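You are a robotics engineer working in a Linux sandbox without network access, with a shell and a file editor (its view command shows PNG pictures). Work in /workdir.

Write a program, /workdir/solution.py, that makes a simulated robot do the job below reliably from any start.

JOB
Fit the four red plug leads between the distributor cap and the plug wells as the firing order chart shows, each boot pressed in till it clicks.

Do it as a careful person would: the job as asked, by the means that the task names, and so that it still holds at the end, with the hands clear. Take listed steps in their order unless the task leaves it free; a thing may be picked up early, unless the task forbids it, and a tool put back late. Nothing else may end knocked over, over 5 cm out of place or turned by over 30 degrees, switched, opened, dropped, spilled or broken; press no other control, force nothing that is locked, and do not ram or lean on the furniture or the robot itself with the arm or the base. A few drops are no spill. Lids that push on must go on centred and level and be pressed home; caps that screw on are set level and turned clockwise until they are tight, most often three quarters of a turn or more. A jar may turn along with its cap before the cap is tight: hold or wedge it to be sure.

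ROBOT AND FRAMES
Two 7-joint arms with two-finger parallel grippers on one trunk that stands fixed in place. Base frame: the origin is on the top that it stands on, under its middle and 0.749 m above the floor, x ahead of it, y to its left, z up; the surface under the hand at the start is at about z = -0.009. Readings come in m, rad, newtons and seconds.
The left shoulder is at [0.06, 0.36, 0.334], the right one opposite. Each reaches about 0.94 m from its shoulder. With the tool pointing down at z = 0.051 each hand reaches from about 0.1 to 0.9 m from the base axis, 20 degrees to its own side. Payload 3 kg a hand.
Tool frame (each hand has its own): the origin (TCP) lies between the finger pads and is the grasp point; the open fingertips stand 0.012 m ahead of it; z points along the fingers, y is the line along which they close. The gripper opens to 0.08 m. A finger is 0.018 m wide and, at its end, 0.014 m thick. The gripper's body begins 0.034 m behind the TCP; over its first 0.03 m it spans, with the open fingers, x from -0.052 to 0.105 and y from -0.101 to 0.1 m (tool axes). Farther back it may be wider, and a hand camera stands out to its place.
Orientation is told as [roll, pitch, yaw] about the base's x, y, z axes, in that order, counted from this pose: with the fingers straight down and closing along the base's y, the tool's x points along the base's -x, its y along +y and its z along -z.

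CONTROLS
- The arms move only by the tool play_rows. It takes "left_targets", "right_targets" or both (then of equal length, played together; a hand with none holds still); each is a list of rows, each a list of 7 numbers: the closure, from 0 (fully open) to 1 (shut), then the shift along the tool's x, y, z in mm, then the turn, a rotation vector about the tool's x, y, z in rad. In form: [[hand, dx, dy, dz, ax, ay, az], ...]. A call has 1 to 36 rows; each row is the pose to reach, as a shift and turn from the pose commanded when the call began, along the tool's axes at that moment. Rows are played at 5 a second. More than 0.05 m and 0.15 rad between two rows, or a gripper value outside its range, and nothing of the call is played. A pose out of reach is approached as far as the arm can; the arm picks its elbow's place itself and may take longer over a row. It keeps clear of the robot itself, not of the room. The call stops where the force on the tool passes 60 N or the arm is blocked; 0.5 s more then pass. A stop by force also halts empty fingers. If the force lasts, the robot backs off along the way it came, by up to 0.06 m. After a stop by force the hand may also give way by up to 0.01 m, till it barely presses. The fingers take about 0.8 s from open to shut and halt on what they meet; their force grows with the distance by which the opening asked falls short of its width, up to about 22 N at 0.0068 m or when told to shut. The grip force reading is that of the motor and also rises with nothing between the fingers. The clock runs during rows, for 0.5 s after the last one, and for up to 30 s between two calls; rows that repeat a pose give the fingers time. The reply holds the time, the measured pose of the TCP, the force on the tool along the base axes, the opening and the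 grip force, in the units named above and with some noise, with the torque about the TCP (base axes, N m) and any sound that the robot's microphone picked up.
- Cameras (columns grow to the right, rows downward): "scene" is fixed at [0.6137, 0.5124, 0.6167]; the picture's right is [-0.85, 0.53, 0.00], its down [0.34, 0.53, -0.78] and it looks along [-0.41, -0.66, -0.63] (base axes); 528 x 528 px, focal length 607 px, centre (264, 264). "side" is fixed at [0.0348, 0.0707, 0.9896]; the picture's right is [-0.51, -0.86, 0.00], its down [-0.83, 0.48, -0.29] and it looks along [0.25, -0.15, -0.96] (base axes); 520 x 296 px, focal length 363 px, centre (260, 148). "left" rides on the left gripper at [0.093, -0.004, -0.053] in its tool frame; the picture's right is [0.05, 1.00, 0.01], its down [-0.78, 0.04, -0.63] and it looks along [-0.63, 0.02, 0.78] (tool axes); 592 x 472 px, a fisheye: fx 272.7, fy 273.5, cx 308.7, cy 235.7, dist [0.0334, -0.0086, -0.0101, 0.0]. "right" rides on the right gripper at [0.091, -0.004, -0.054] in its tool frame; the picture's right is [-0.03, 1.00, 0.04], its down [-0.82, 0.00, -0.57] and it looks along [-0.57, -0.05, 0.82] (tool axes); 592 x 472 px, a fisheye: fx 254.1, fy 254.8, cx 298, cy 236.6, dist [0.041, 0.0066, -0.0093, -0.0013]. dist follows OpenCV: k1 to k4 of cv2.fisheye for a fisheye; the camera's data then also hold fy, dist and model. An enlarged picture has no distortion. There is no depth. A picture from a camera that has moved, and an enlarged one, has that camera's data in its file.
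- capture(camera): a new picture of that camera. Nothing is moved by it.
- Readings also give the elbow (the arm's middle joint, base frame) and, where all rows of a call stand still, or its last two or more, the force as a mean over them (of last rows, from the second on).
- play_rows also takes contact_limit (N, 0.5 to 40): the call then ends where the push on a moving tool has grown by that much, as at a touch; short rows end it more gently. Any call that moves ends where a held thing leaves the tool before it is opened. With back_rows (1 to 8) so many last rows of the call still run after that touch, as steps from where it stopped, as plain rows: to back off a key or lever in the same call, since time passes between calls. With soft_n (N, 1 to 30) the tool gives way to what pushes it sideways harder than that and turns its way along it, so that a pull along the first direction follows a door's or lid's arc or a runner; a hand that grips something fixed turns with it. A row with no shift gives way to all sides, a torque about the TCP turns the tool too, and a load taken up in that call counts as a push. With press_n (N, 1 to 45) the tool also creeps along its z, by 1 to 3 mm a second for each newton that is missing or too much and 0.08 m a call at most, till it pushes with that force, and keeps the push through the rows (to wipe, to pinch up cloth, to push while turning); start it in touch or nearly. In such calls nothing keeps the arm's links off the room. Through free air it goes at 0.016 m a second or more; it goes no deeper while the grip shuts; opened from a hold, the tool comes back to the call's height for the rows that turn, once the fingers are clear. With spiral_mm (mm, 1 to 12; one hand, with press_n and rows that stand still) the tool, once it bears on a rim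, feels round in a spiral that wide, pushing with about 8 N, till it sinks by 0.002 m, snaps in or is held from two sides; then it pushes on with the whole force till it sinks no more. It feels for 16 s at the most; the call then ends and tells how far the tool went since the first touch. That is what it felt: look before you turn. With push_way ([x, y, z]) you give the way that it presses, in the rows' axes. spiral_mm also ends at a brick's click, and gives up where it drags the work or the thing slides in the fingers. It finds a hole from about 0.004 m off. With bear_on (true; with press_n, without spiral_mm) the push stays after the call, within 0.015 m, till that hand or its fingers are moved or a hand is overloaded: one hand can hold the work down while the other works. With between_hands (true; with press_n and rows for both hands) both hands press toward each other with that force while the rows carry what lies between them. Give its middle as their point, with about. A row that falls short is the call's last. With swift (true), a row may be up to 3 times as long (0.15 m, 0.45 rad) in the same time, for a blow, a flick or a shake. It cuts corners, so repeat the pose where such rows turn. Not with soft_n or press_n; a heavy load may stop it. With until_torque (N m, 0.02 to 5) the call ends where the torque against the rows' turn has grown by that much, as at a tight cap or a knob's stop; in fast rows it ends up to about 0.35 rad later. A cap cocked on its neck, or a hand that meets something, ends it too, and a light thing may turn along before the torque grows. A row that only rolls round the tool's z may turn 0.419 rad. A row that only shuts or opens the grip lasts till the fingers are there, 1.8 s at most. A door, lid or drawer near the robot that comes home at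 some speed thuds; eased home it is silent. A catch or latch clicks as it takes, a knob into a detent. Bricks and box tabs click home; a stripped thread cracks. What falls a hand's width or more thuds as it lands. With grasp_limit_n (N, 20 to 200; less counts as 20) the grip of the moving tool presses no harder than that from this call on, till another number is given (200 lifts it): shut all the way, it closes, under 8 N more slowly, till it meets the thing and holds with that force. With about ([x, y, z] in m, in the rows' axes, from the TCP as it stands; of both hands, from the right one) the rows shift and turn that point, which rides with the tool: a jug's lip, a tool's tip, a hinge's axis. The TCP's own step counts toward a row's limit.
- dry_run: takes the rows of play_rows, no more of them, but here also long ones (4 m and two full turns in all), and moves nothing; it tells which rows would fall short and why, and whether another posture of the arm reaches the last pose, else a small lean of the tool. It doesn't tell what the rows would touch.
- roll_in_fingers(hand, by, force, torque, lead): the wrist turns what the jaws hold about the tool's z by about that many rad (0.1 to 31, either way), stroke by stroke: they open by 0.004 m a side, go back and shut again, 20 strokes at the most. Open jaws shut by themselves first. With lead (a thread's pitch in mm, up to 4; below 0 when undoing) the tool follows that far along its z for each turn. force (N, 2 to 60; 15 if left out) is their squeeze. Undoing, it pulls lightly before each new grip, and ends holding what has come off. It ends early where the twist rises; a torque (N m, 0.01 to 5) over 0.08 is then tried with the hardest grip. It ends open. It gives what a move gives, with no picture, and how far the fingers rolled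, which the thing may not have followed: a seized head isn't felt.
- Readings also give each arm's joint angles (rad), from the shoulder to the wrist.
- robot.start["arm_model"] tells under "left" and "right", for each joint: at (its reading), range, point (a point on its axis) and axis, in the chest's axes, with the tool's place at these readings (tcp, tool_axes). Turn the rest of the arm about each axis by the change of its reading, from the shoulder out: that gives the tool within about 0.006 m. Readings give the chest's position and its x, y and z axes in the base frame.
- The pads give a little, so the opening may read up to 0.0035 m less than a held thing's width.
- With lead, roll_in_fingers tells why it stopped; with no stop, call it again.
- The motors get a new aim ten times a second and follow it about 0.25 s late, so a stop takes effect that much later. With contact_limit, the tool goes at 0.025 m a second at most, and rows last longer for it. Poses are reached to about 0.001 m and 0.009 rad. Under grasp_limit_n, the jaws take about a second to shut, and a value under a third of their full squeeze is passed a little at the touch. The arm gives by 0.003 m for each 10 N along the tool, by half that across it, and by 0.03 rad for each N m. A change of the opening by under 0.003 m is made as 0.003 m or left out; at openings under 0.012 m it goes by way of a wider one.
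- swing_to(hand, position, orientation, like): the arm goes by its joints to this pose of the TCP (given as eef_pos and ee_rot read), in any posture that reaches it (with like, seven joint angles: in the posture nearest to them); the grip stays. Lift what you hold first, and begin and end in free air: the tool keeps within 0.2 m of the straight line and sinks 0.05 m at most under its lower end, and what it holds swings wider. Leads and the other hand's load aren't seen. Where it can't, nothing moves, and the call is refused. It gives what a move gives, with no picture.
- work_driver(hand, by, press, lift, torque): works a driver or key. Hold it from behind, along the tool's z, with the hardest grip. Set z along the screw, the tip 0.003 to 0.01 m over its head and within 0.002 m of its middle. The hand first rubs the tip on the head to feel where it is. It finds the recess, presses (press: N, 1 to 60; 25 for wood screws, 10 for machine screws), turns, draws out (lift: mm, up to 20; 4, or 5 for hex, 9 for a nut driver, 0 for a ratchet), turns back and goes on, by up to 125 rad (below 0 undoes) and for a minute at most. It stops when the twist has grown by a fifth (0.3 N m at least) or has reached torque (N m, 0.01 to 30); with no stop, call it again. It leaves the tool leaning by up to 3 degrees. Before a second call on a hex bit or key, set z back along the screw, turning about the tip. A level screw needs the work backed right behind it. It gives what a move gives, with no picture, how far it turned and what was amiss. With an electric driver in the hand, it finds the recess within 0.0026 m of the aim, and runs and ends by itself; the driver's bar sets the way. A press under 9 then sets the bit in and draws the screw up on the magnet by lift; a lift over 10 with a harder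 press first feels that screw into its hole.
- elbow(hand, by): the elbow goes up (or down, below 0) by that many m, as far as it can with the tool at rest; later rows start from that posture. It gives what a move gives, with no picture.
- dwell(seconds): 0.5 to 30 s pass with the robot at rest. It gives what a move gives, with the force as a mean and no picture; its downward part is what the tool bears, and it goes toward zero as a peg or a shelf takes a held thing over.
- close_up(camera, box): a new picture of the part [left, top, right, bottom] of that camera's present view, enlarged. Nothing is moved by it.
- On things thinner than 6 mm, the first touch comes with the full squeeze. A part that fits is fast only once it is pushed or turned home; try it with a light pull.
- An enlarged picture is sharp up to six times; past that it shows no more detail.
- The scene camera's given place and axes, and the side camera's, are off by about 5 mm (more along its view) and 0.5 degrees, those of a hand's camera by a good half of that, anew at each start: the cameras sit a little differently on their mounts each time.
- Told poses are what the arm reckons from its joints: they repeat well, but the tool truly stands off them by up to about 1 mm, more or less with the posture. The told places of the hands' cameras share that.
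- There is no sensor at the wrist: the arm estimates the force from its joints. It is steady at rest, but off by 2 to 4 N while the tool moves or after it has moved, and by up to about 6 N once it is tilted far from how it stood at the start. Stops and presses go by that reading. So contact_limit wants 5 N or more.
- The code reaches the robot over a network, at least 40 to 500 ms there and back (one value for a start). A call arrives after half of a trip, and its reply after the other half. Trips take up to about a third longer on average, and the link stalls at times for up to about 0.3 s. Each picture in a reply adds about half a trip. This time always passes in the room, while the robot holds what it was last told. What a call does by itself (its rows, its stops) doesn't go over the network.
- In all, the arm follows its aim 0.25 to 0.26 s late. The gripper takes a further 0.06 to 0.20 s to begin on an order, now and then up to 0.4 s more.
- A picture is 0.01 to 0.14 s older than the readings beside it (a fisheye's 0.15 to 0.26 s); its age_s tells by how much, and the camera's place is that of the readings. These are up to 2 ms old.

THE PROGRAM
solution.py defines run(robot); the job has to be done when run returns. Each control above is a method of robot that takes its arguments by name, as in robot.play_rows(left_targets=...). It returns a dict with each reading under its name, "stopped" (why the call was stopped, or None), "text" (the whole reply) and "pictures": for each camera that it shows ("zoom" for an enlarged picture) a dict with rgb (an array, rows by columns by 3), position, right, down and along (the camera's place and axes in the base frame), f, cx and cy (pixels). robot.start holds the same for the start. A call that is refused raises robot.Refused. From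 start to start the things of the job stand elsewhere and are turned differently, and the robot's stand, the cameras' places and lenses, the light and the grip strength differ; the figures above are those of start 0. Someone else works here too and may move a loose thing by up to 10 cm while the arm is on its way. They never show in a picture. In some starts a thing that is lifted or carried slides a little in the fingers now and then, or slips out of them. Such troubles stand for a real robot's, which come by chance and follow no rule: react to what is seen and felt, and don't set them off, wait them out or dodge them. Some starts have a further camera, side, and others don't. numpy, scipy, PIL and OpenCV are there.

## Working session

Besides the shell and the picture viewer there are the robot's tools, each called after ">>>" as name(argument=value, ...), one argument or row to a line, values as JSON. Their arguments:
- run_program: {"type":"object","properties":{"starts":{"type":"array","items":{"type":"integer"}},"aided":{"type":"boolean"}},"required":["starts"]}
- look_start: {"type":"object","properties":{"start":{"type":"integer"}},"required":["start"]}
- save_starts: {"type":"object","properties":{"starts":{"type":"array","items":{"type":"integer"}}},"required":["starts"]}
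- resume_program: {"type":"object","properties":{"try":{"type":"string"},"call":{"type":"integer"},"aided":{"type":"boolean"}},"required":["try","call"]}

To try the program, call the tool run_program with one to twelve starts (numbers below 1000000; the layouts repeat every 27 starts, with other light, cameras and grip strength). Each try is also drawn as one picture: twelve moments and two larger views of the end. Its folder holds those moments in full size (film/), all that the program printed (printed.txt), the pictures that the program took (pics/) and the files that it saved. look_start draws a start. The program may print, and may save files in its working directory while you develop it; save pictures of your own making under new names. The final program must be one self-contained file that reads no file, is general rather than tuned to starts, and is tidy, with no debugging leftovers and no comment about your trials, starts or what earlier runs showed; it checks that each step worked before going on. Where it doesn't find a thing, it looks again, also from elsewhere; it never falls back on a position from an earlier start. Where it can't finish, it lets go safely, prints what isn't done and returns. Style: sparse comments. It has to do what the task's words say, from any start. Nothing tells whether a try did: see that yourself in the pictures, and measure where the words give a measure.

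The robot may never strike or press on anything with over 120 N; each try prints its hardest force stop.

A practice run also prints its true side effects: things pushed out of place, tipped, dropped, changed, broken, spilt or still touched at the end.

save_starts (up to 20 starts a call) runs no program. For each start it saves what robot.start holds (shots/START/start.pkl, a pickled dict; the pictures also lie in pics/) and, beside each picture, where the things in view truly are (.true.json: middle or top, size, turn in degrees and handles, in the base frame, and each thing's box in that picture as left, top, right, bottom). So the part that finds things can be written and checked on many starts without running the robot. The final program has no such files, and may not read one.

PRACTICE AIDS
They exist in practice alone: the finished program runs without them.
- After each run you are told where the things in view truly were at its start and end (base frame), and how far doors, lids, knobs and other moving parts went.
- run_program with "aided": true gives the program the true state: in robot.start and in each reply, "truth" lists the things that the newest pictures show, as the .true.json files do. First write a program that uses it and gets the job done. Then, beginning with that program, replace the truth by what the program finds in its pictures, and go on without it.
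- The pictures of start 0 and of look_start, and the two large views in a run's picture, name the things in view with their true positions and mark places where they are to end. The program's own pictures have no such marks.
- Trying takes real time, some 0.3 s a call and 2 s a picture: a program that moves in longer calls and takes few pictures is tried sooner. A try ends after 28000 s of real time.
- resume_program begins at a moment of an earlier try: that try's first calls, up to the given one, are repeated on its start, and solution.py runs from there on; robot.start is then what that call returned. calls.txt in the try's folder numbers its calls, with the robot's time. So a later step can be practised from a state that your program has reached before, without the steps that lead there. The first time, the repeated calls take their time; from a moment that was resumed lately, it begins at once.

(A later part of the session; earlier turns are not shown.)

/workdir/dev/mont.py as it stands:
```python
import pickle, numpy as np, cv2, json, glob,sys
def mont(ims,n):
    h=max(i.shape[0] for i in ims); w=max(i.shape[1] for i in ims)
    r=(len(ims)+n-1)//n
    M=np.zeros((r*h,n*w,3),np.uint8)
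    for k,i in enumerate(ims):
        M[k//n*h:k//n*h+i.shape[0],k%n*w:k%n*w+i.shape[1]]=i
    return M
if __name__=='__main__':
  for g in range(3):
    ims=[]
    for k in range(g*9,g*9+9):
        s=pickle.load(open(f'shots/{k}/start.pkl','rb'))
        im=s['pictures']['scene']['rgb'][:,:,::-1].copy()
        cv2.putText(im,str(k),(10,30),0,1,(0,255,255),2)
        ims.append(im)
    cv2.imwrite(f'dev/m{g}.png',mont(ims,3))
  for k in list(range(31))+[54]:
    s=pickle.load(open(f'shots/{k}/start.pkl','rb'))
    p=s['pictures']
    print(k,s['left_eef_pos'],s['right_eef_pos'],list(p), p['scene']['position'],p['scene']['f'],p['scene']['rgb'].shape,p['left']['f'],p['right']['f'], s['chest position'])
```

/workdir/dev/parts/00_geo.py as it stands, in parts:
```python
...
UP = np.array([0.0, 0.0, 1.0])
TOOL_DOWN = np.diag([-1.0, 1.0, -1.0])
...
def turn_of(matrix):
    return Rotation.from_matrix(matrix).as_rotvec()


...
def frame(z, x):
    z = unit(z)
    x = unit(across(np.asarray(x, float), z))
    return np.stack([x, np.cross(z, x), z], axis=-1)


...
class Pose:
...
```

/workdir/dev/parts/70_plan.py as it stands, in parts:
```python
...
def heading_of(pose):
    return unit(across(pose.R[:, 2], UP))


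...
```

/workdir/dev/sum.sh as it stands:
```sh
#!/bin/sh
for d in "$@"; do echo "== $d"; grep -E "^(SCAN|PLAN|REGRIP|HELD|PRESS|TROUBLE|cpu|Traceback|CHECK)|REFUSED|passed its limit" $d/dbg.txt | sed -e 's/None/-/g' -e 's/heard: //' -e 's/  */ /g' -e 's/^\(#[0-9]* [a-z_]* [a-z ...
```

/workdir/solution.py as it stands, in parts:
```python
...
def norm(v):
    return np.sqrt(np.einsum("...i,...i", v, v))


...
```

```bash
cd /workdir && sh dev/sum.sh runs/014_start1 | grep -v -E "^(CHECK|HELD)"
```

```text
== runs/014_start1
SCAN 0 6 l0.73 l0.73 s0.72 s0.70 s0.69 l0.69 s0.67 l0.51 [(-, -, 0.39, 0), (-, -, 0.393, 4), (-, -, 0.391, 0), (-, -, 0.393, 0)]
PLAN 0 h5 short [-0.084 0.282 0.008] [ 0.3 0.95 -0. ] r c3.4 g0.2 sl64 ro0 sk0 az36 #47
PRESS [-0.6 -0.6 4.7] [-1. -1. 1.]
PRESS [-1. -0.6 4.3] [ -9. -15. 41.]
PRESS [-1. -0.7 3.8] [-5. -7. 42.]
PRESS [-1.1 -0.7 3.6] [-3. -5. 42.]
PRESS [-1.1 -0.7 3.4] [-2. -3. 43.]
PRESS [-1.1 -0.6 3.5] [-1. -1. 45.]
PRESS [-1. -0.6 3.1] [-2. -1. 47.]
PRESS [-0.9 -0.8 2.7] [ 1. 0. 48.]
SCAN 1 6 l0.72 l0.72 l0.72 s0.72 s0.69 s0.66 l0.49 [(5, -, 0.392, 0), (-, -, 0.391, 0), (-, -, 0.392, 0), (-, -, 0.391, 0)]
PLAN 1 h2 long [-0.137 -0.1 0.039] [-0.6 -0.26 -0.76] l c3.0 g0.5 sl50 ro11 sk-15 az-22 #102
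PRESS [-1.4 -1.3 11.5] [-1. -3. -0.]
PRESS [-1.5 -1.4 11.2] [ 0. 4. 39.]
PRESS [-1.4 -1.1 10.3] [ 1. 4. 39.]
PRESS [-1.5 -1. 9.9] [ 0. 2. 41.]
PRESS [-1.5 -0.9 9.4] [ 0. 2. 43.]
PRESS [-1.5 -0.8 9. ] [ 0. -1. 43.]
PRESS [-1.4 -0.9 8. ] [ 1. 2. 46.]
PRESS [-1.3 -0.9 7.5] [ 0. 0. 48.]
PRESS [-1.4 -1.1 11. ] [ 1. -2. 0.]
PRESS [-1.4 -1.4 10.5] [-0. 6. 40.]
PRESS [-1.6 -1. 9.8] [ 1. 3. 40.]
PRESS [-1.6 -1. 9.4] [ 1. 3. 42.]
PRESS [-1.6 -0.8 8.6] [ 1. 2. 44.]
PRESS [-1.4 -1. 8.1] [ 1. 1. 44.]
PRESS [-1.7 -0.8 7.5] [-0. 0. 46.]
PRESS [-1.6 -0.7 6.9] [-1. -0. 46.]
PRESS [-1.3 -1.5 11.2] [-1. -0. 1.]
PRESS [-1.4 -1.6 10.4] [ 0. 7. 44.]
PRESS [-1.6 -1.4 9.5] [-0. 5. 43.]
PRESS [-1.7 -1.1 9. ] [ 1. 1. 42.]
PRESS [-1.7 -1.1 8.4] [-0. 2. 45.]
PRESS [-1.7 -1.1 7.6] [ 2. 1. 48.]
PRESS [-1.5 -1. 7.1] [-1. -0. 48.]
PRESS [-1.3 -0.9 5.8] [ 2. 1. 50.]
TROUBLE0 the boot did not click
TROUBLE the boot did not click
SCAN 2 6 l0.74 l0.74 l0.73 s0.71 s0.70 s0.67 l0.61 [(5, -, 0.393, 0), (-, -, 0.391, 0), (-, -, 0.392, 0), (-, -, 0.391, 0)]
PLAN 2 h2 long [-0.143 -0.088 0.04 ] [-0.59 -0.26 -0.77] l c4.7 g1.9 sl50 ro-34 sk0 az-22 #199
PRESS [-0.2 -1.5 11.4] [-2. 0. 1.]
PRESS [-0.4 -1.5 10.9] [-1. 7. 40.]
PRESS [-0.4 -1.4 10.1] [ 0. 3. 41.]
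PRESS [-0.3 -1.4 9.8] [ 0. 0. 41.]
PRESS [-0.4 -1.3 9.7] [ 0. 1. 44.]
PRESS [-0.4 -1.3 9.3] [ 0. 1. 46.]
PRESS [-0.2 -1.2 8.7] [ 0. -1. 48.]
PRESS [-0.1 -1.2 8.2] [ 1. 2. 49.]
PRESS [-0.4 -0.8 12.2] [ 1. -1. 0.]
PRESS [-1. -1.4 11.6] [-1. 8. 41.]
PRESS [-0.9 -1.4 11.1] [ 1. 1. 41.]
PRESS [-0.7 -1.5 10.7] [ 1. 1. 42.]
PRESS [-0.6 -1.4 9.8] [ 1. 2. 44.]
PRESS [-0.6 -1.1 9.5] [ 2. -1. 44.]
PRESS [-0.5 -1.3 6.6] [-1. -2. 40.]
PRESS [-0.3 -1. 3.5] [ 1. -1. 35.]
PRESS [-0.2 -1. 12.2] [ 1. -0. 1.]
PRESS [-0.6 -1.2 7.4] [ 1. 6. 36.]
PRESS snap [-0.4 -1. 1.4] [ 2. 2. 38.]
SCAN 3 6 l0.73 l0.73 s0.73 s0.70 s0.69 l0.52 [(5, 2, 0.394, 0), (-, -, 0.391, 0), (-, -, 0.392, 0), (-, -, 0.393, 0)]
PLAN 3 h6 short [-0.193 0.185 0.007] [-0.05 1. -0.02] r c2.8 g0.3 sl64 ro0 sk0 az28 #286
PRESS [-0.7 -0.3 4. ] [ 1. -0. 1.]
PRESS [-0.6 -0.4 3.3] [ -9. -14. 40.]
PRESS [-0.9 -0.4 2.3] [-4. -7. 41.]
PRESS [-0.9 -0.6 1.8] [-3. -3. 40.]
PRESS snap [-0.8 -0.9 1.6] [-2. -1. 41.]
SCAN 4 6 s0.73 l0.72 s0.69 l0.68 l0.46 [(5, 2, 0.393, 0), (6, -, 0.394, 0), (-, -, 0.391, 0), (-, -, 0.392, 0)]
PLAN 4 h3 long [-0.11 -0.174 0.041] [-0.33 -0.49 -0.81] l c2.7 g0.0 sl50 ro0 sk0 az57 #340
PRESS [-1.4 -0.1 11.2] [ 1. -0. 4.]
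PRESS [-1.3 -0.1 10.5] [-5. 13. 42.]
PRESS [-1.3 0.1 9.6] [-1. 6. 42.]
PRESS [-1.1 0.2 8.9] [-1. 4. 43.]
PRESS [-1.1 0.6 6.3] [ 2. -2. 36.]
PRESS [-1.1 0.4 2.2] [ 2. -3. 28.]
PRESS snap [-1.2 0.4 0.3] [ 1. -1. 29.]
SCAN 5 6 s0.72 l0.72 s0.66 l0.54 [(5, 2, 0.395, 0), (6, 3, 0.396, 0), (-, -, 0.393, 0), (-, -, 0.39, 0)]
PLAN 5 h- short [-0.225 0.301 0.009] [ 0.09 1. -0.02] r c8.1 g4.3 sl65 ro0 sk-9 az74 #395
SCAN 6 6 l0.73 s0.72 s0.69 l0.59 [(5, 2, 0.395, 0), (6, 3, 0.397, 0), (-, -, 0.391, 0), (-, -, 0.391, 0)]
PLAN 6 h4 short [-0.094 0.299 0.009] [0.28 0.96 0.03] r c3.3 g0.8 sl50 ro0 sk-15 az22 #435
PRESS [-0.2 0.2 4.6] [ 0. -1. 1.]
PRESS [-0.6 0. 3.9] [ -3. -12. 41.]
PRESS [-0.5 -0. 3.4] [ 1. -2. 42.]
PRESS [-0.5 -0. 3.1] [ 1. -2. 42.]
PRESS [-0.2 -0. 2.6] [-0. -1. 44.]
PRESS [-0.1 0.1 1.8] [ 2. 1. 45.]
PRESS snap [0.1 0.1 1.1] [ 1. 2. 46.]
SCAN 7 6 l0.73 s0.69 l0.64 [(5, 2, 0.395, 0), (6, 3, 0.396, 0), (4, -, 0.394, 0), (-, -, 0.391, 0)]
PLAN 7 h- long [-0.129 0.428 0.029] [-0.13 0.86 -0.49] l c4.7 g1.2 sl110 ro4 sk25 az57 #491
SCAN 8 6 s0.74 l0.73 l0.70 [(5, 2, 0.394, 0), (6, 3, 0.397, 0), (4, -, 0.394, 0), (-, -, 0.391, 0)]
PLAN 8 h0 long [-0.2 -0.142 0.012] [-0.65 -0.75 -0.11] r c2.6 g0.3 sl50 ro-8 sk0 az12 #531
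PRESS [-1.4 -1.2 11.1] [-1. 1. 2.]
PRESS [-1.4 -0.9 10.6] [-1. -7. 42.]
PRESS [-1.4 -1. 10.3] [ 0. -5. 42.]
PRESS [-1.5 -1.2 10.1] [ 0. -1. 44.]
PRESS [-1.3 -1.1 9.9] [ 0. -1. 47.]
PRESS [-1.4 -1. 9.8] [ 0. -2. 49.]
PRESS [-1.4 -1.1 9.4] [ 1. 1. 51.]
PRESS [-1.8 -0.6 12.1] [1. 0. 2.]
PRESS [-1.6 -0.4 11.1] [-0. -6. 42.]
PRESS [-1.7 -0.6 10.6] [ 1. -4. 42.]
PRESS [-1.5 -0.7 10.6] [ 2. -2. 45.]
PRESS [-1.5 -0.8 10.2] [ 2. -2. 47.]
PRESS [-1.7 -0.7 9.5] [ 0. -1. 47.]
PRESS [-1.7 -0.7 8.8] [ 0. -1. 49.]
PRESS [-1.7 -1. 8.5] [ 1. 1. 51.]
PRESS [-1.8 -0.6 11.9] [2. 1. 1.]
PRESS [-1.9 0.1 11.1] [ 0. -8. 40.]
PRESS [-1.9 -0.4 10.5] [ 1. -6. 42.]
PRESS [-1.9 -0.5 10.3] [ 0. -3. 44.]
PRESS [-1.9 -0.7 10. ] [ 1. -0. 45.]
PRESS [-1.9 -0.7 9.2] [ 0. -2. 45.]
PRESS [-1.8 -0.7 8.6] [ 1. -1. 47.]
PRESS [-1.7 -0.8 7.8] [ 1. -0. 48.]
TROUBLE0 the boot did not click
TROUBLE the boot did not click
SCAN 9 6 l0.73 s0.69 l0.68 [(5, 2, 0.394, 0), (6, 3, 0.394, 0), (4, -, 0.395, 0), (-, -, 0.392, 0)]
PLAN 9 h0 long [-0.197 -0.141 0.014] [-0.66 -0.73 -0.16] l c4.3 g1.2 sl64 ro-2 sk15 az-6 #627
PRESS [-0.9 0.7 12.1] [ 0. 2. -1.]
PRESS [-1. 0.5 11.6] [-4. 10. 41.]
PRESS [-1.1 0.9 11.4] [-3. 5. 40.]
PRESS [-1.1 0.9 11.2] [-1. 4. 42.]
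PRESS [-1. 0.9 11. ] [-2. 3. 45.]
PRESS [-0.9 0.9 10.6] [-1. 0. 47.]
PRESS [-0.9 0.8 10.3] [-1. 0. 50.]
STOP #660 play_rows left 74N
TROUBLE0 a move was stopped in row 6 (left hand): the force on the tool passed its limit at 74 N (the readings are from after the stop)
STOP #661 play_rows left 82N
TROUBLE a move was stopped in row 4 (left hand): the force on the tool passed its limit at 82 N (the readings are from after the stop)
SCAN 10 6 l0.74 s0.62 l0.39 [(5, 2, 0.394, 0), (6, 3, 0.396, 0), (4, -, 0.393, 0), (-, -, 0.392, 0)]
PLAN 10 h0 long [-0.001 0. 0.091] [ 0.1 -0.01 -1. ] r c4.4 g2.0 sl50 ro-16 sk15 az12 #685
REGRIP -6.2
STOP #703 play_rows right 76N
TROUBLE the lead was lost while lifting it
SCAN 11 6 s0.74 l0.73 l0.53 [(5, 2, 0.396, 0), (6, 3, 0.396, 0), (4, -, 0.393, 0), (-, -, 0.391, 0)]
PLAN 11 h0 long [-0.002 -0.001 0.09 ] [-0.05 -0.01 -1. ] l c3.5 g1.2 sl64 ro-15 sk15 az-12 #727
STOP #738 play_rows left 72N
TROUBLE the lead was lost while lifting it
SCAN 12 6 l0.73 s0.73 l0.56 [(5, 2, 0.396, 0), (6, 3, 0.395, 0), (4, -, 0.396, 0), (-, -, 0.392, 0)]
PLAN 12 h0 long [-0. -0.001 0.089] [ 0.09 -0.03 -1. ] l c6.4 g4.1 sl64 ro-1 sk0 az-12 #761
STOP #772 play_rows left 82N
TROUBLE the lead was lost while lifting it
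SCAN 13 6 s0.75 l0.73 l0.50 [(5, 2, 0.395, 0), (6, 3, 0.396, 0), (4, -, 0.393, 0), (-, -, 0.39, 0)]
PLAN 13 h- long [-0.002 0. 0.094] [ 0. -0.05 -1. ] r c7.4 g3.7 sl51 ro14 sk-12 az-132 #795
STOP #803 play_rows right 70N
TROUBLE the lead was lost while lifting it
SCAN 14 6 l0.73 s0.71 l0.61 [(5, 2, 0.396, 0), (6, 3, 0.398, 0), (4, -, 0.39, 0), (-, -, 0.391, 0)]
cpu 282 rssMB 564
```

```bash
cd /workdir && grep -A60 "^PLAN 9" runs/014_start1/dbg.txt | cut -c1-420 | sed -e 's/ q \[[^]]*\]//' | head -70; ls runs/014_start1 | tr '\n' ' '; cat dev/c16.py
```

```text
PLAN 9 h0 long [-0.197 -0.141  0.014] [-0.66 -0.73 -0.16] l c4.3 g1.2 sl64 ro-2 sk15 az-6 #627
#628 swing_to right 1090.1 [0.3293, -0.5804, 0.44] F [0.3, -0.3, 0.9] w 0.0603 dq 0.01
#629 play_rows left 1091.5 [0.4716, 0.2775, 0.3733] F [-0.3, 0.3, 0.9] w 0.0381 
#630 swing_to left 1095.5 [0.2637, 0.0785, 0.2903] F [-0.6, 1.4, -0.8] w 0.0381 dq 0.06
#631 swing_to left 1097.7 [0.194, 0.0705, 0.2139] F [2.1, -0.2, -0.4] w 0.0381 dq 0.01
#632 swing_to left 1100.0 [0.2316, -0.0183, 0.356] F [3.0, -0.6, 0.8] w 0.0381 dq 0.00
#633 swing_to left 1102.0 [0.233, -0.0784, 0.0756] F [2.7, -0.4, 0.8] w 0.0381 dq 0.07
#634 close_up left [203, 199, 381, 376]
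PRE 0.83 [-0.5  0.6  0.1] [-0.0025  0.0027 -0.0021]
#635 play_rows left 1103.9 [0.2351, -0.0785, 0.0361] F [0.4, 0.1, 1.4] w 0.0381 
#636 play_rows left 1105.9 [0.2349, -0.0787, 0.0146] F [2.1, 0.8, 2.2] w 0.0381 
#637 play_rows left 1107.3 [0.2349, -0.0786, 0.0145] F [1.5, 1.1, 1.3] w 0.0191 
WIDTH -0.0011355921974150786 0.020235592197415078
#638 close_up left [168, 182, 428, 442]
HELD 1 0.24 tip [ 0.8 -0.4  1.7] tilt [ 0.9 -0.6]
#639 play_rows left 1110.4 [0.2343, -0.0778, 0.075] F [0.2, 0.6, 1.3] w 0.0189 
#640 swing_to left 1111.8 [0.2614, -0.0542, 0.1174] F [1.9, 0.9, 1.5] w 0.0189 dq 0.04
#641 swing_to left 1113.5 [0.2896, -0.0313, 0.1484] F [1.5, -1.7, 2.2] w 0.0189 dq 0.01
#642 swing_to left 1115.3 [0.3175, -0.0069, 0.1668] F [-1.0, 1.8, -0.2] w 0.0189 dq 0.09
#643 swing_to left 1116.8 [0.3461, 0.0171, 0.1742] F [0.3, 2.0, 3.1] w 0.0189 dq 0.11
#644 swing_to left 1118.1 [0.3737, 0.0405, 0.1705] F [0.0, -0.9, 3.4] w 0.0189 dq 0.09
#645 swing_to left 1119.4 [0.4018, 0.064, 0.1554] F [1.3, 1.4, 2.6] w 0.0189 dq 0.07
#646 swing_to right 1122.3 [0.4525, -0.1647, 0.2102] F [-0.6, 0.2, 1.9] w 0.0603 dq 0.02
#647 close_up left [168, 182, 428, 442]
#648 close_up right [381, 171, 477, 267]
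HELD 2 0.50 tip [ 0.5 -1.8  2.8] tilt [ 0.9 -1. ]
#649 play_rows left 1127.2 [0.4226, 0.0627, 0.1151] F [1.9, 0.9, 3.6] w 0.0189 
#650 play_rows left 1136.8 [0.4217, 0.0636, 0.0928] F [2.2, 2.7, 2.2] w 0.0189  the left tool went since the first touch: [-0.001, 0.0012, -0.0096] stopped in row 11 (left hand): it sank and bears again, or is held from two sides; the commanded pose is now the measured one
PRESS  [-0.9  0.7 12.1] [ 0.  2. -1.]
#651 play_rows left 1139.0 [0.4216, 0.0634, 0.0923] F [-2.5, 11.0, 44.2] w 0.0189 
PRESS  [-1.   0.5 11.6] [-4. 10. 41.]
#652 play_rows left 1141.2 [0.4215, 0.0638, 0.0921] F [-1.4, 5.6, 43.5] w 0.0189 
PRESS  [-1.1  0.9 11.4] [-3.  5. 40.]
#653 play_rows left 1142.4 [0.4215, 0.0638, 0.0919] F [0.5, 5.3, 45.8] w 0.0189 
PRESS  [-1.1  0.9 11.2] [-1.  4. 42.]
#654 play_rows left 1143.6 [0.4216, 0.0638, 0.0917] F [-0.4, 3.6, 48.2] w 0.0189 
PRESS  [-1.   0.9 11. ] [-2.  3. 45.]
#655 play_rows left 1144.8 [0.4217, 0.0638, 0.0913] F [1.1, 1.0, 50.5] w 0.0189 
PRESS  [-0.9  0.9 10.6] [-1.  0. 47.]
#656 play_rows left 1146.0 [0.4217, 0.0637, 0.091] F [0.8, 1.2, 53.5] w 0.0189 
PRESS  [-0.9  0.8 10.3] [-1.  0. 50.]
#657 play_rows left 1148.3 [0.422, 0.0636, 0.0908] F [2.0, 2.8, 6.3] w 0.0189 
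#658 close_up left [186, 176, 407, 397]
#659 close_up right [331, 136, 421, 226]
#660 play_rows left 1150.3 [0.4224, 0.0636, 0.092] F [2.1, 1.0, 2.7] w 0.0189  stops so far: 1, the hardest at 74 N stopped in row 6 (left hand): the force on the tool passed its limit at 74 N (the readings are from after the stop); the commanded pose is now the measured one
TROUBLE0 a move was stopped in row 6 (left hand): the force on the tool passed its limit at 74 N (the readings are from after the stop)
#661 play_rows left 1151.6 [0.4216, 0.0639, 0.0924] F [1.4, 1.9, 4.8] w 0.0189  stops so far: 2, the hardest at 82 N stopped in row 4 (left hand): the force on the tool passed its limit at 82 N (the readings are from after the stop); the commanded pose is now the measured one
#662 play_rows left 1153.0 [0.4215, 0.0639, 0.0922] F [1.3, 1.5, 1.8] w 0.0418  stops so far: 2, the hardest at 82 N
#663 play_rows left 1155.4 [0.3948, 0.0643, 0.1142] F [2.5, 2.9, 3.3] w 0.0418  stops so far: 2, the hardest at 82 N
#664 play_rows left 1156.6 [0.3949, 0.0643, 0.1143] F [2.4, 2.2, 3.3] w 0.0598  stops so far: 2, the hardest at 82 N
#665 play_rows left 1159.9 [0.3565, 0.0446, 0.1569] F [2.5, 2.0, 3.4] w 0.0598  stops so far: 2, the hardest at 82 N
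#666 swing_to left 1162.0 [0.3366, 0.0132, 0.2548] F [1.7, 3.0, 1.1] w 0.0598 dq 0.05 stops so far: 2, the hardest at 82 N
#667 swing_to left 1163.2 [0.3832, 0.0244, 0.3369] F [2.0, -1.0, 2.7] w 0.0598 dq 0.04 stops so far: 2, the hardest at 82 N
TROUBLE a move was stopped in row 4 (left hand): the force on the tool passed its limit at 82 N (the readings are from after the stop)
#668 swing_to left 1169.1 [0.2458, 0.2686, 0.4218] F [0.0, 0.9, 2.7] w 0.0598 dq 0.01 stops so far: 2, the hardest at 82 N
#669 close_up left [141, 11, 431, 301]
#670 capture left 
#671 swing_to left 1171.1 [0.3163, 0.2526, 0.4275] F [0.3, -0.1, 1.8] w 0.0598 dq 0.01 stops so far: 2, the hardest at 82 N
#672 close_up left [142, 10, 432, 300]
#673 capture left 
#674 swing_to left 1173.9 [0.5051, 0.2917, 0.3683] F [0.5, 0.6, 1.1] w 0.0598 dq 0.01 stops so far: 2, the hardest at 82 N
calls.txt dbg.txt fail132.bin fail148.bin fail164.bin fail231.bin fail247.bin fail560.bin fail575.bin fail591.bin fail657.bin film film.png held056.bin held066.bin held111.bin held121.bin held137.bin held153.bin held210.bin held220.bin held236.bin held252.bin held298.bin held308.bin held350.bin held360.bin held446.bin held456.bin held541.bin held551.bin held565.bin held580.bin held638.bin held648.bin held698.bin held702.bin held737.bin held771.bin home077.bin home257.bin home315.bin home369.bin home465.bin pics pre052.bin pre107.bin pre206.bin pre294.bin pre346.bin pre442.bin pre496.bin pre537.bin pre634.bin pre694.bin pre733.bin pre767.bin printed.txt rec00.bin rec01.bin rec02.bin rec03.bin rec04.bin rec05.bin rec06.bin rec07.bin rec08.bin rec09.bin rec10.bin rec11.bin rec12.bin rec13.bin rec14.bin rec15.bin rec16.bin rec17.bin rec18.bin rec19.bin rec20.bin scan00.bin scan01.bin scan02.bin scan03.bin scan04.bin scan05.bin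 scan06.bin scan07.bin scan08.bin scan09.bin scan10.bin scan11.bin scan12.bin scan13.bin scan14.bin solution.py exec(open('/workdir/dev/common.py').read())
ims=[]
for f in sys.argv[1:]:
    o=kept('runs/'+f+'.bin')
    vs=o[0] if ('home' in f or 'held' in f) else [o[0]] if 'pre' in f else o
    ims+=[cv2.resize(255*(v.rgb/255)**.55,(480,480),interpolation=cv2.INTER_AREA) for v in vs]
save('v',ims,2 if len(ims)<5 else 3)
```

```bash
cd /workdir && python3 dev/c16.py 014_start1/fail657 014_start1/fail132 014_start1/home369 && grep -E "^(HELD|PLAN|PRESS snap|TROUBLE)" runs/014_start1/dbg.txt | cut -c1-130
```

```text
PLAN 0 h5 short [-0.084  0.282  0.008] [ 0.3   0.95 -0.  ] r c3.4 g0.2 sl64 ro0 sk0 az36 #47
HELD 1 0.19 tip [1.5 0.8 1.7] tilt [1.4 0.4]
HELD 2 0.50 tip [-0.7  1.4 -1.2] tilt [-0.8 -0.4]
PLAN 1 h2 long [-0.137 -0.1    0.039] [-0.6  -0.26 -0.76] l c3.0 g0.5 sl50 ro11 sk-15 az-22 #102
HELD 1 0.54 tip [-0.1 -0.1  3.5] tilt [ 0.6 -0.7]
HELD 2 0.45 tip [-0.2 -0.7  3.6] tilt [ 0.4 -1.8]
HELD 2 0.45 tip [-0.4 -0.5  0.4] tilt [-0.5 -0.3]
HELD 2 0.47 tip [-0.1 -0.5 -0.5] tilt [-0.1 -0.4]
TROUBLE0 the boot did not click
TROUBLE the boot did not click
PLAN 2 h2 long [-0.143 -0.088  0.04 ] [-0.59 -0.26 -0.77] l c4.7 g1.9 sl50 ro-34 sk0 az-22 #199
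HELD 1 0.51 tip [-0.  -1.5  0.9] tilt [ 0.4 -1. ]
HELD 2 0.53 tip [-0.1  0.1  1.1] tilt [ 0.1 -0.3]
HELD 2 0.57 tip [-0.2 -1.  -0.4] tilt [ 0.1 -0.7]
HELD 2 0.55 tip [ 0.4 -0.7 -0.2] tilt [-0.  -0.8]
PLAN 3 h6 short [-0.193  0.185  0.007] [-0.05  1.   -0.02] r c2.8 g0.3 sl64 ro0 sk0 az28 #286
HELD 1 0.36 tip [-2.2 -2.1  0.2] tilt [-1.3 -5.2]
HELD 2 0.49 tip [-0.5 -0.1  1.1] tilt [-0.2 -1. ]
PLAN 4 h3 long [-0.11  -0.174  0.041] [-0.33 -0.49 -0.81] l c2.7 g0.0 sl50 ro0 sk0 az57 #340
HELD 1 0.44 tip [-0.9 -1.7 -0.2] tilt [-0.5 -1. ]
HELD 2 0.44 tip [-0.5 -2.3 -0. ] tilt [-0.3 -1.4]
PLAN 5 hNone short [-0.225  0.301  0.009] [ 0.09  1.   -0.02] r c8.1 g4.3 sl65 ro0 sk-9 az74 #395
PLAN 6 h4 short [-0.094  0.299  0.009] [0.28 0.96 0.03] r c3.3 g0.8 sl50 ro0 sk-15 az22 #435
HELD 1 0.30 tip [-2.4  0.6  3.1] tilt [-1.8  0.9]
HELD 2 0.40 tip [-0.4  3.2  2. ] tilt [-0.2  1.3]
PLAN 7 hNone long [-0.129  0.428  0.029] [-0.13  0.86 -0.49] l c4.7 g1.2 sl110 ro4 sk25 az57 #491
PLAN 8 h0 long [-0.2   -0.142  0.012] [-0.65 -0.75 -0.11] r c2.6 g0.3 sl50 ro-8 sk0 az12 #531
HELD 1 0.17 tip [-0.3  0.2 -0.6] tilt [0.  0.1]
HELD 2 0.51 tip [-0.4 -1.8 -0.1] tilt [-0.  -0.9]
HELD 2 0.44 tip [ 0.2 -1.3 -0.4] tilt [ 0.3 -0.8]
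HELD 2 0.44 tip [-0.1 -1.1  0.1] tilt [-0.3 -1. ]
TROUBLE0 the boot did not click
TROUBLE the boot did not click
PLAN 9 h0 long [-0.197 -0.141  0.014] [-0.66 -0.73 -0.16] l c4.3 g1.2 sl64 ro-2 sk15 az-6 #627
HELD 1 0.24 tip [ 0.8 -0.4  1.7] tilt [ 0.9 -0.6]
HELD 2 0.50 tip [ 0.5 -1.8  2.8] tilt [ 0.9 -1. ]
TROUBLE0 a move was stopped in row 6 (left hand): the force on the tool passed its limit at 74 N (the readings are from after the 
TROUBLE a move was stopped in row 4 (left hand): the force on the tool passed its limit at 82 N (the readings are from after the s
PLAN 10 h0 long [-0.001  0.     0.091] [ 0.1  -0.01 -1.  ] r c4.4 g2.0 sl50 ro-16 sk15 az12 #685
HELD 1 0.15 tip [ 1.2  4.6 -6.4] tilt [2.  4.9]
HELD 1 0.14 tip [ 2.5 -1.4  2.1] tilt [ 2.3 -1.3]
TROUBLE the lead was lost while lifting it
PLAN 11 h0 long [-0.002 -0.001  0.09 ] [-0.05 -0.01 -1.  ] l c3.5 g1.2 sl64 ro-15 sk15 az-12 #727
HELD 1 0.13 tip [ 1.2  1.  -0.8] tilt [0.9 2.8]
TROUBLE the lead was lost while lifting it
PLAN 12 h0 long [-0.    -0.001  0.089] [ 0.09 -0.03 -1.  ] l c6.4 g4.1 sl64 ro-1 sk0 az-12 #761
HELD 1 0.24 tip [ 2.2 -1.6  1.5] tilt [ 1.7 -1.7]
TROUBLE the lead was lost while lifting it
PLAN 13 hNone long [-0.002  0.     0.094] [ 0.   -0.05 -1.  ] r c7.4 g3.7 sl51 ro14 sk-12 az-132 #795
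TROUBLE the lead was lost while lifting it
```

View /workdir/dev/v.png

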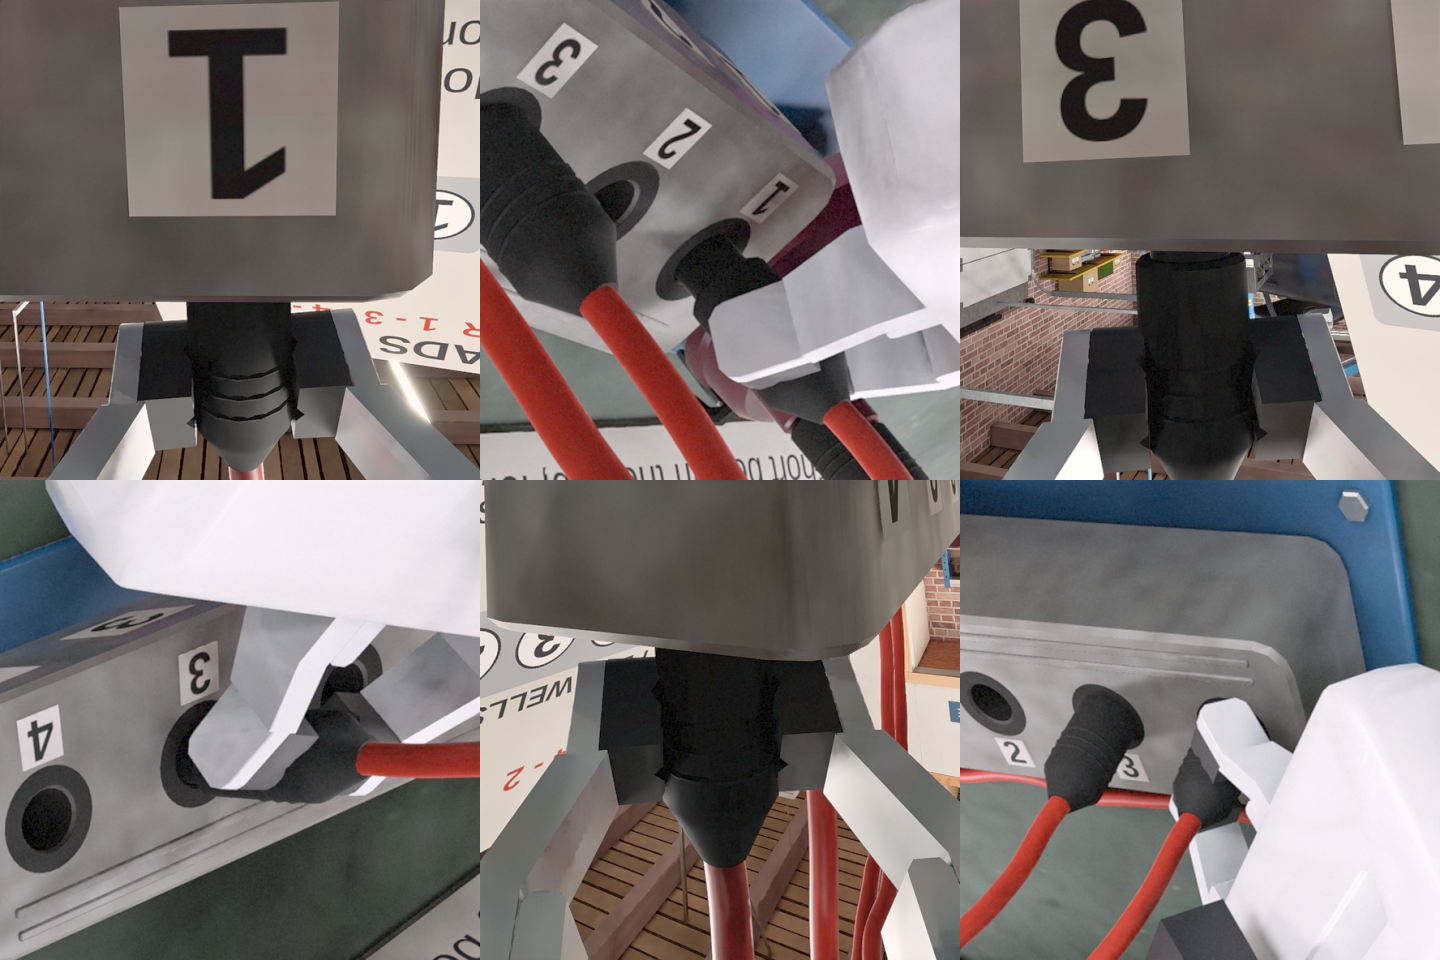

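```bash
cd /workdir && cat > dev/c21.py <<'EOF'
exec(open('/workdir/dev/common.py').read())
np.set_printoptions(precision=2,suppress=True)
for a in sys.argv[1:]:
    d,k0,k1=a.split(':'); d='runs/'+d; k0=int(k0); k1=int(k1); ref=None; print(a)
    cache={}
    for k in range(k0,k1+1):
        f=(k-1)//40
        if f not in cache: cache[f]=pickle.loads(zlib.decompress(open(d+'/rec%02d.bin'%f,'rb').read()))[1]
        n,kw,o=cache[f][(k-1)%40]
        if n!='play_rows': continue
        h='left' if 'left_targets' in kw else 'right'
        R=Rotation.from_euler('xyz',o[h+'_ee_rot']).as_matrix()@TOOL_DOWN; p=np.array(o[h+'_eef_pos']); F=np.array(o[h+'_ft_force']); T=np.array(o[h+'_torque'])
        if ref is None: ref=(R,p,F,T); A=frame(UP,heading_of(Pose(R,p)))
        print(k,'p',(p-ref[1])@A*1000,'rot',np.degrees(turn_of(R@ref[0].T))@A,'F',((F-ref[2])@A).round(1),'T',(T-ref[3])@A,'snap' if 'snap' in o['text'] else '',{a:b for a,b in kw.items() if 'targets' not in a and a!='push_way'})
EOF
python3 dev/c21.py 014_start1:649:660 014_start1:122:133 014_start1:237:257 014_start1:361:369 014_start1:552:560
```

```text
014_start1:649:660
649 p [0. 0. 0.] rot [0. 0. 0.] F [0. 0. 0.] T [0. 0. 0.]  {'contact_limit': 20}
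650 p [ -0.96   0.83 -22.3 ] rot [-0.99 -1.26  0.74] F [ 0.2  1.8 -1.4] T [-0.13 -0.1  -0.05]  {'press_n': 28, 'spiral_mm': 4}
651 p [ -1.05   0.62 -22.8 ] rot [-0.81 -1.42  0.82] F [-5.1  9.7 40.6] T [0.21 0.22 0.01]  {'press_n': 45}
652 p [ -1.18   1.01 -23.  ] rot [-1.08 -1.56  0.71] F [-3.6  4.4 39.9] T [ 0.11  0.2  -0.01]  {'press_n': 45}
653 p [ -1.18   1.01 -23.2 ] rot [-1.01 -1.55  0.75] F [-1.7  4.3 42.2] T [ 0.17  0.23 -0.02]  {}
654 p [ -1.08   1.02 -23.4 ] rot [-1.04 -1.67  0.76] F [-2.5  2.5 44.6] T [ 0.17  0.22 -0.01]  {}
655 p [ -0.98   1.03 -23.8 ] rot [-1.16 -1.68  0.73] F [-0.8  0.  46.9] T [ 0.16  0.24 -0.01]  {}
656 p [ -0.97   0.93 -24.1 ] rot [-1.15 -1.79  0.61] F [-1.1  0.2 49.9] T [ 0.19  0.27 -0.01]  {}
657 p [ -0.67   0.85 -24.3 ] rot [-0.91 -1.37  0.61] F [-0.   1.9  2.7] T [-0.04 -0.13 -0.02]  {'press_n': np.float64(7.6)}
660 p [ -0.27   0.88 -23.1 ] rot [-0.48 -0.54  0.22] F [ 0.2  0.1 -0.9] T [ 0.16 -0.14  0.  ]  {}
014_start1:122:133
122 p [0. 0. 0.] rot [0. 0. 0.] F [0. 0. 0.] T [0. 0. 0.]  {'contact_limit': 20}
123 p [ -1.56  -0.68 -23.3 ] rot [-0.38 -0.69  0.02] F [ 0.3 -2.6 -0.4] T [ 0.12 -0.06  0.22]  {'press_n': 28, 'spiral_mm': 4}
124 p [ -1.62  -0.81 -23.6 ] rot [-0.24 -0.92 -0.03] F [-1.   4.2 39.2] T [0.3  0.32 0.33]  {'press_n': 45}
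125 p [ -1.5   -0.55 -24.5 ] rot [-0.24 -0.92 -0.03] F [-0.8  4.  39.1] T [0.3  0.31 0.33]  {'press_n': 45}
126 p [ -1.57  -0.36 -24.9 ] rot [-0.47 -1.04 -0.12] F [-0.6  2.1 40.8] T [0.2 0.3 0.3]  {}
127 p [ -1.61  -0.27 -25.4 ] rot [-0.47 -1.09 -0.12] F [-0.3  2.  43.3] T [0.21 0.31 0.31]  {}
128 p [ -1.64  -0.17 -25.8 ] rot [-0.54 -1.09 -0.21] F [ 0.6 -0.6 43.2] T [0.18 0.29 0.29]  {}
129 p [ -1.48  -0.33 -26.8 ] rot [-0.47 -1.09 -0.12] F [-0.2  2.4 45.6] T [0.19 0.32 0.3 ]  {}
130 p [ -1.38  -0.29 -27.3 ] rot [-0.54 -1.09 -0.21] F [ 0.3  0.3 48.4] T [0.18 0.33 0.29]  {}
131 p [ -1.48  -0.33 -27.7 ] rot [-0.54 -1.21 -0.21] F [ 0.2  0.3 49. ] T [0.19 0.33 0.28]  {}
132 p [ -1.22  -0.45 -27.9 ] rot [-0.37 -0.81 -0.1 ] F [ 0.2 -2.   4.1] T [ 0.17 -0.06  0.25]  {'press_n': np.float64(7.6)}
014_start1:237:257
237 p [0. 0. 0.] rot [0. 0. 0.] F [0. 0. 0.] T [0. 0. 0.]  {'contact_limit': 20}
238 p [ -0.33  -0.55 -22.2 ] rot [-0.38 -1.09 -0.32] F [ 1.2 -0.5  0.3] T [-0.07  0.13  0.09]  {'press_n': 28, 'spiral_mm': 4}
239 p [ -0.85  -1.17 -22.8 ] rot [ 0.01 -1.66 -0.52] F [-3.5  7.5 40.7] T [0.18 0.38 0.  ]  {'press_n': 45}
240 p [ -0.76  -1.13 -23.3 ] rot [-0.3  -1.72 -0.58] F [ 1.   1.7 41.4] T [ 0.1   0.4  -0.02]  {'press_n': 45}
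241 p [ -0.63  -1.19 -23.7 ] rot [-0.3  -1.72 -0.58] F [ 0.8  1.8 41.6] T [ 0.07  0.38 -0.03]  {}
242 p [ -0.53  -1.16 -24.6 ] rot [-0.3  -1.84 -0.58] F [ 0.7  2.2 44.3] T [ 0.1   0.39 -0.02]  {}
243 p [ -0.54  -0.84 -24.9 ] rot [-0.48 -1.72 -0.75] F [ 1.7 -0.1 44.3] T [ 0.04  0.39 -0.03]  {}
244 p [ -0.38  -0.99 -27.8 ] rot [-0.55 -1.61 -0.66] F [-0.1 -1.7 40.1] T [0.1  0.41 0.04]  {}
245 p [ -0.17  -0.7  -30.9 ] rot [-0.41 -1.61 -0.66] F [ 0.9 -0.7 34.9] T [0.12 0.36 0.04]  {}
246 p [ -0.17  -0.7  -31.2 ] rot [-0.38 -1.72 -0.67] F [-2.   1.4 40.5] T [0.18 0.38 0.05]  {}
247 p [  0.15  -0.69 -31.3 ] rot [-0.41 -1.26 -0.54] F [ 0.9 -0.   4.4] T [ 0.03  0.12 -0.01]  {'press_n': np.float64(6.5)}
250 p [-0.42 -0.58 36.6 ] rot [-0.49 -1.09 -0.4 ] F [-1.1  0.3 -0.2] T [-0.04  0.01 -0.18]  {}
253 p [0.4  0.36 0.8 ] rot [-0.07 -0.57 -0.89] F [ 0.1  0.  -0.8] T [-0.03  0.08  0.02]  {'contact_limit': 20}
254 p [ -0.12  -1.11 -22.5 ] rot [ 0.1  -1.6  -1.07] F [ 1.1 -0.1  0.2] T [-0.03  0.1   0.07]  {'press_n': 28, 'spiral_mm': 4}
255 p [ -0.59  -1.28 -27.3 ] rot [ 0.31 -2.01 -1.2 ] F [-1.2  5.4 34.8] T [0.13 0.36 0.05]  {'press_n': 45}
256 p [ -0.31  -1.18 -33.3 ] rot [ 0.24 -2.01 -1.29] F [ 0.9  3.  37.3] T [0.08 0.39 0.  ] snap {'press_n': 45}
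257 p [ -0.09  -1.21 -33.6 ] rot [ 0.17 -1.72 -1.26] F [ 1.8 -0.1  3.5] T [ 0.    0.16 -0.04]  {'press_n': np.float64(5.7)}
014_start1:361:369
361 p [0. 0. 0.] rot [0. 0. 0.] F [0. 0. 0.] T [0. 0. 0.]  {'contact_limit': 20}
362 p [ -1.95  -0.26 -23.8 ] rot [ 0.42 -1.21  0.54] F [ 0.2 -0.9  3.8] T [0.15 0.16 0.11]  {'press_n': 28, 'spiral_mm': 4}
363 p [ -1.82  -0.29 -24.5 ] rot [ 0.32 -1.32  0.81] F [ 8.2 11.2 42.2] T [0.31 0.27 0.18]  {'press_n': 45}
364 p [ -1.83  -0.07 -25.4 ] rot [-0.1  -1.38  0.72] F [ 4.4  4.  41.5] T [0.16 0.18 0.13]  {'press_n': 45}
365 p [ -1.66   0.04 -26.1 ] rot [-0.18 -1.32  0.63] F [ 3.   3.4 43.1] T [0.16 0.18 0.12]  {}
366 p [ -1.65   0.4  -28.7 ] rot [-0.35 -1.2   0.52] F [-0.5 -2.6 36. ] T [0.07 0.09 0.1 ]  {}
367 p [ -1.63   0.18 -32.8 ] rot [-0.25 -1.09  0.49] F [-1.8 -3.6 28.3] T [0.11 0.13 0.16]  {}
368 p [ -1.77   0.21 -34.7 ] rot [-0.18 -1.2   0.46] F [-0.  -1.7 28.6] T [0.09 0.1  0.11] snap {}
369 p [ -1.66   0.04 -34.7 ] rot [ 0.17 -0.97  0.51] F [ 0.5 -1.1  2.2] T [0.03 0.12 0.11]  {'press_n': np.float64(5.8)}
014_start1:552:560
552 p [0. 0. 0.] rot [0. 0. 0.] F [0. 0. 0.] T [0. 0. 0.]  {'contact_limit': 20}
553 p [ -2.15  -0.81 -23.9 ] rot [ 0.23 -1.61 -0.09] F [-0.7  1.3  1.5] T [ 0.04 -0.13  0.  ]  {'press_n': 28, 'spiral_mm': 4}
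554 p [ -2.18  -0.49 -24.4 ] rot [ 0.13 -1.89 -0.11] F [-2.3 -6.9 41.6] T [-0.12  0.22 -0.07]  {'press_n': 45}
555 p [ -2.2   -0.59 -24.7 ] rot [ 0.37 -2.01 -0.08] F [-0.8 -4.5 42. ] T [-0.04  0.16 -0.06]  {'press_n': 45}
556 p [ -2.25  -0.79 -24.9 ] rot [ 0.54 -2.07  0.03] F [-0.3 -1.4 44.1] T [ 0.01  0.18 -0.05]  {}
557 p [ -2.13  -0.71 -25.1 ] rot [ 0.4  -2.12  0.02] F [-0.  -1.3 46.7] T [-0.08  0.19 -0.02]  {}
558 p [ -2.2   -0.59 -25.2 ] rot [ 0.37 -2.18  0.09] F [-0.4 -1.9 49.2] T [-0.1   0.19 -0.03]  {}
559 p [ -2.23  -0.69 -25.6 ] rot [ 0.47 -2.3   0.12] F [ 1.3  0.4 51.3] T [-0.05  0.2  -0.03]  {}
560 p [ -1.87  -0.47 -25.7 ] rot [ 0.23 -1.66  0.03] F [-0.1 -0.4  3.7] T [ 0.09 -0.19  0.06]  {'press_n': np.float64(6.1)}
```

```bash
cd /workdir && cat dev/parts/15_holes.py | head -30; cat > dev/xp_head.py <<'EOF'
import numpy as np
from scipy.spatial.transform import Rotation as Ro
np.set_printoptions(precision=2,suppress=True,linewidth=200)
UP=np.array([0,0,1.]); TD=np.diag([-1.,1,-1])
def log(*a): open('dbg.txt','a').write(' '.join(map(str,a))+'\n')
def turn(v): return Ro.from_rotvec(v).as_matrix()
def vec(R): return Ro.from_matrix(R).as_rotvec()
class X:
    def __init__(s,robot,h):
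        s.r,s.h=robot,h; s.take(robot.start); s.R0,s.p0,s.F0,s.T0=s.R,s.p,s.F,s.T
        x=s.R[:,2]*[1,1,0]; x/=np.linalg.norm(x); s.A=np.column_stack([x,np.cross(UP,x),UP]); s.snap=False
    def take(s,o):
        h=s.h; s.R=Ro.from_euler('xyz',o[h+'_ee_rot']).as_matrix()@TD; s.p=np.array(o[h+'_eef_pos']); s.F=np.array(o[h+'_ft_force']); s.T=np.array(o[h+'_torque'])
    def go(s,moves,note='',g=1,**kw):
        "moves: (shift, rotvec) in base axes"
        rows=[[g,*(1000*s.R.T@np.asarray(d,float)).tolist(),*(s.R.T@np.asarray(w,float)).tolist()] for d,w in moves]
        if 'press_n' in kw: kw['push_way']=(s.R.T@-UP).tolist()
        try: o=s.r.play_rows(**{s.h+'_targets':rows},**kw)
        except s.r.Refused as e: log('REFUSED',e); return
        s.take(o); A=s.A; s.snap='snap' in o['text']; kw.pop('push_way',0)
        log('p',((s.p-s.p0)@A*1000).round(1),'rot',np.degrees(vec(s.R@s.R0.T))@A,'F',((s.F-s.F0)@A).round(),'T',(s.T-s.T0)@A,'SNAP'*s.snap,*kw.values(),note,(o['stopped'] or '')[30:70])
Z=np.zeros(3)
EOF
cat dev/xp_head.py - > solution.py <<'EOF'
def run(robot):
    x=X(robot,'left')
    x.go([(Z,Z)]*11,press_n=12,spiral_mm=4)
    for F in (5,12,20,26,30,33,36,39,42,45,45):
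        w=vec(x.R0@x.R.T)*[1,1,0]; side=(x.F-x.F0)*[1,1,0]
        x.go([(np.cross(w,0.04*UP)+0.00012*side,w)]*8,press_n=F)
        if x.snap: break
EOF
```

```text
def ring_mean(image, inner, outer):
    """Mean of a picture over a ring around each cell; radii in cells."""
    reach = np.arange(-int(outer + 1), int(outer + 1) + 1)
    radius = norm(grid(reach, reach))
    kernel = np.clip(outer - radius + 0.5, 0, 1) * np.clip(radius - inner + 0.5, 0, 1)
    return cv2.filter2D(np.asarray(image, np.float32), -1, (kernel / kernel.sum()).astype(np.float32))


def spot_holes(view, stand, reach):
    """Pixels of the eight holes, searched this far round where they are expected; NaN where not seen."""
    cell = 0.0004
    mm = 0.001 * stand.scale / cell
    pixels = np.full((8, 2), np.nan)
    for first in (0, 4):
        expected = stand.pose.local(stand.holes[first:first + 4])
        low, high = expected.min(axis=0) - reach - 0.025, expected.max(axis=0) + reach + 0.025
        level = expected[:, 2].mean()
        c = view.colours(stand.pose.world(grid(*map(np.arange, low[:2], high[:2], [cell] * 2), [level])[:, :, 0]))
        light = c.max(axis=-1)
        if np.mean(light > 0) < 0.6:
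            continue
        bright = np.percentile(light[light > 0], 70)
        dark = 1 - (ramp(light, 0.35 * bright, 0.7 * bright) if first == 0 else ramp(light, 15, 0.6 * bright))
        radius, rim = (13 * mm, 16 * mm) if first == 0 else (3.5 * mm, 6 * mm)
        score = ring_mean(dark, radius - 4 * mm, radius) - ring_mean(dark, radius, rim)
        cells = np.round((expected[:, :2] - low[:2]) / cell).astype(int)
        n, slack = int(reach / cell), int(0.005 / cell)
        loose = ndimage.maximum_filter(score, slack) + 0.2 * score
```

>>> resume_program(
  try="014_start1",
  call=122,
)

```text
start 1: the program ran to its end; ended at 214 s after 7 calls; force stops 0; side effects: ig lead2 well is still touched; picture: runs/015_start1/film.png
truly, at the start (base frame, m): plug lead middle [0.169, 0.145, 0.001]; short lead boot middle [0.19, 0.361, 0.004], turned -6.0 degrees; long lead boot middle [0.143, -0.084, 0.006], turned -6.0 degrees; plug lead middle [0.271, 0.138, 0.004]; short lead boot middle [0.334, 0.346, 0.004], turned -18.0 degrees; long lead boot middle [0.206, -0.083, 0.006], turned -26.0 degrees; plug lead middle [0.252, 0.029, 0.001]; short lead boot middle [0.227, 0.244, 0.004], turned 3.0 degrees; long lead boot middle [0.274, -0.198, 0.006], turned -1.0 degrees; plug lead middle [0.329, -0.003, 0.001]; short lead boot middle [0.337, 0.214, 0.004], turned -2.0 degrees; long lead boot middle [0.318, -0.233, 0.006], turned -2.0 degrees; firing order chart middle [0.625, 0.2, 0.134], turned -75.0 degrees; shimmed tappet middle [0.432, -0.29, 0.009], turned -40.0 degrees; shimmed tappet middle [0.496, -0.342, 0.009], turned -124.0 degrees; shimmed tappet middle [0.377, -0.315, 0.009], turned -133.0 degrees
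truly, at the end (base frame, m): plug lead middle [0.169, 0.145, 0.001]; short lead boot middle [0.19, 0.361, 0.004], turned -6.0 degrees; long lead boot middle [0.143, -0.084, 0.006], turned -6.0 degrees; plug lead middle [0.436, 0.074, 0.183]; short lead boot middle [0.443, 0.189, 0.086], turned 59.0 degrees; long lead boot middle [0.428, -0.035, 0.062], turned 91.0 degrees; plug lead middle [0.253, 0.029, 0.001]; short lead boot middle [0.227, 0.244, 0.004], turned 3.0 degrees; long lead boot middle [0.274, -0.198, 0.006], turned -1.0 degrees; plug lead middle [0.329, -0.003, 0.001]; short lead boot middle [0.337, 0.214, 0.004], turned -2.0 degrees; long lead boot middle [0.318, -0.233, 0.006], turned -2.0 degrees; shimmed tappet middle [0.432, -0.29, 0.009], turned -40.0 degrees; shimmed tappet middle [0.377, -0.315, 0.009], turned -133.0 degrees; shimmed tappet middle [0.496, -0.342, 0.009], turned -124.0 degrees; camshaft middle [0.408, -0.429, 0.036], turned -178.0 degrees
```

```bash
cd /workdir && cat $(ls -dt runs/* | head -1)/dbg.txt
```

```text
p [ -0.7  -0.7 -21.6] rot [-0.49 -0.01 -0.  ] F [ 0. -2. -0.] T [ 0.11 -0.02  0.14]  12 4   it sank and bears again, or is held fro
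p [ -0.8  -1.  -21.6] rot [0. 0. 0.] F [ 1. -2.  1.] T [ 0.12 -0.04  0.17]  5  
p [ -0.9  -1.2 -21.7] rot [ 0.11 -0.17 -0.04] F [0. 0. 7.] T [ 0.21 -0.07  0.18]  12  
p [ -1.3  -1.3 -22.2] rot [ 0.18 -0.51 -0.06] F [-1.  1. 15.] T [ 0.24 -0.17  0.17]  20  
p [ -0.8  -0.7 -26.6] rot [-0.11 -0.    0.09] F [-1.  1. 17.] T [ 0.21 -0.2   0.15]  26  
p [ -0.7  -1.  -33. ] rot [-0.    0.17 -0.  ] F [-1.  2. 20.] T [ 0.2  -0.23  0.12]  30  
p [ -0.4  -1.1 -34.7] rot [0.07 0.12 0.09] F [-1.  4. 27.] T [ 0.16 -0.11  0.11] SNAP 33  
```

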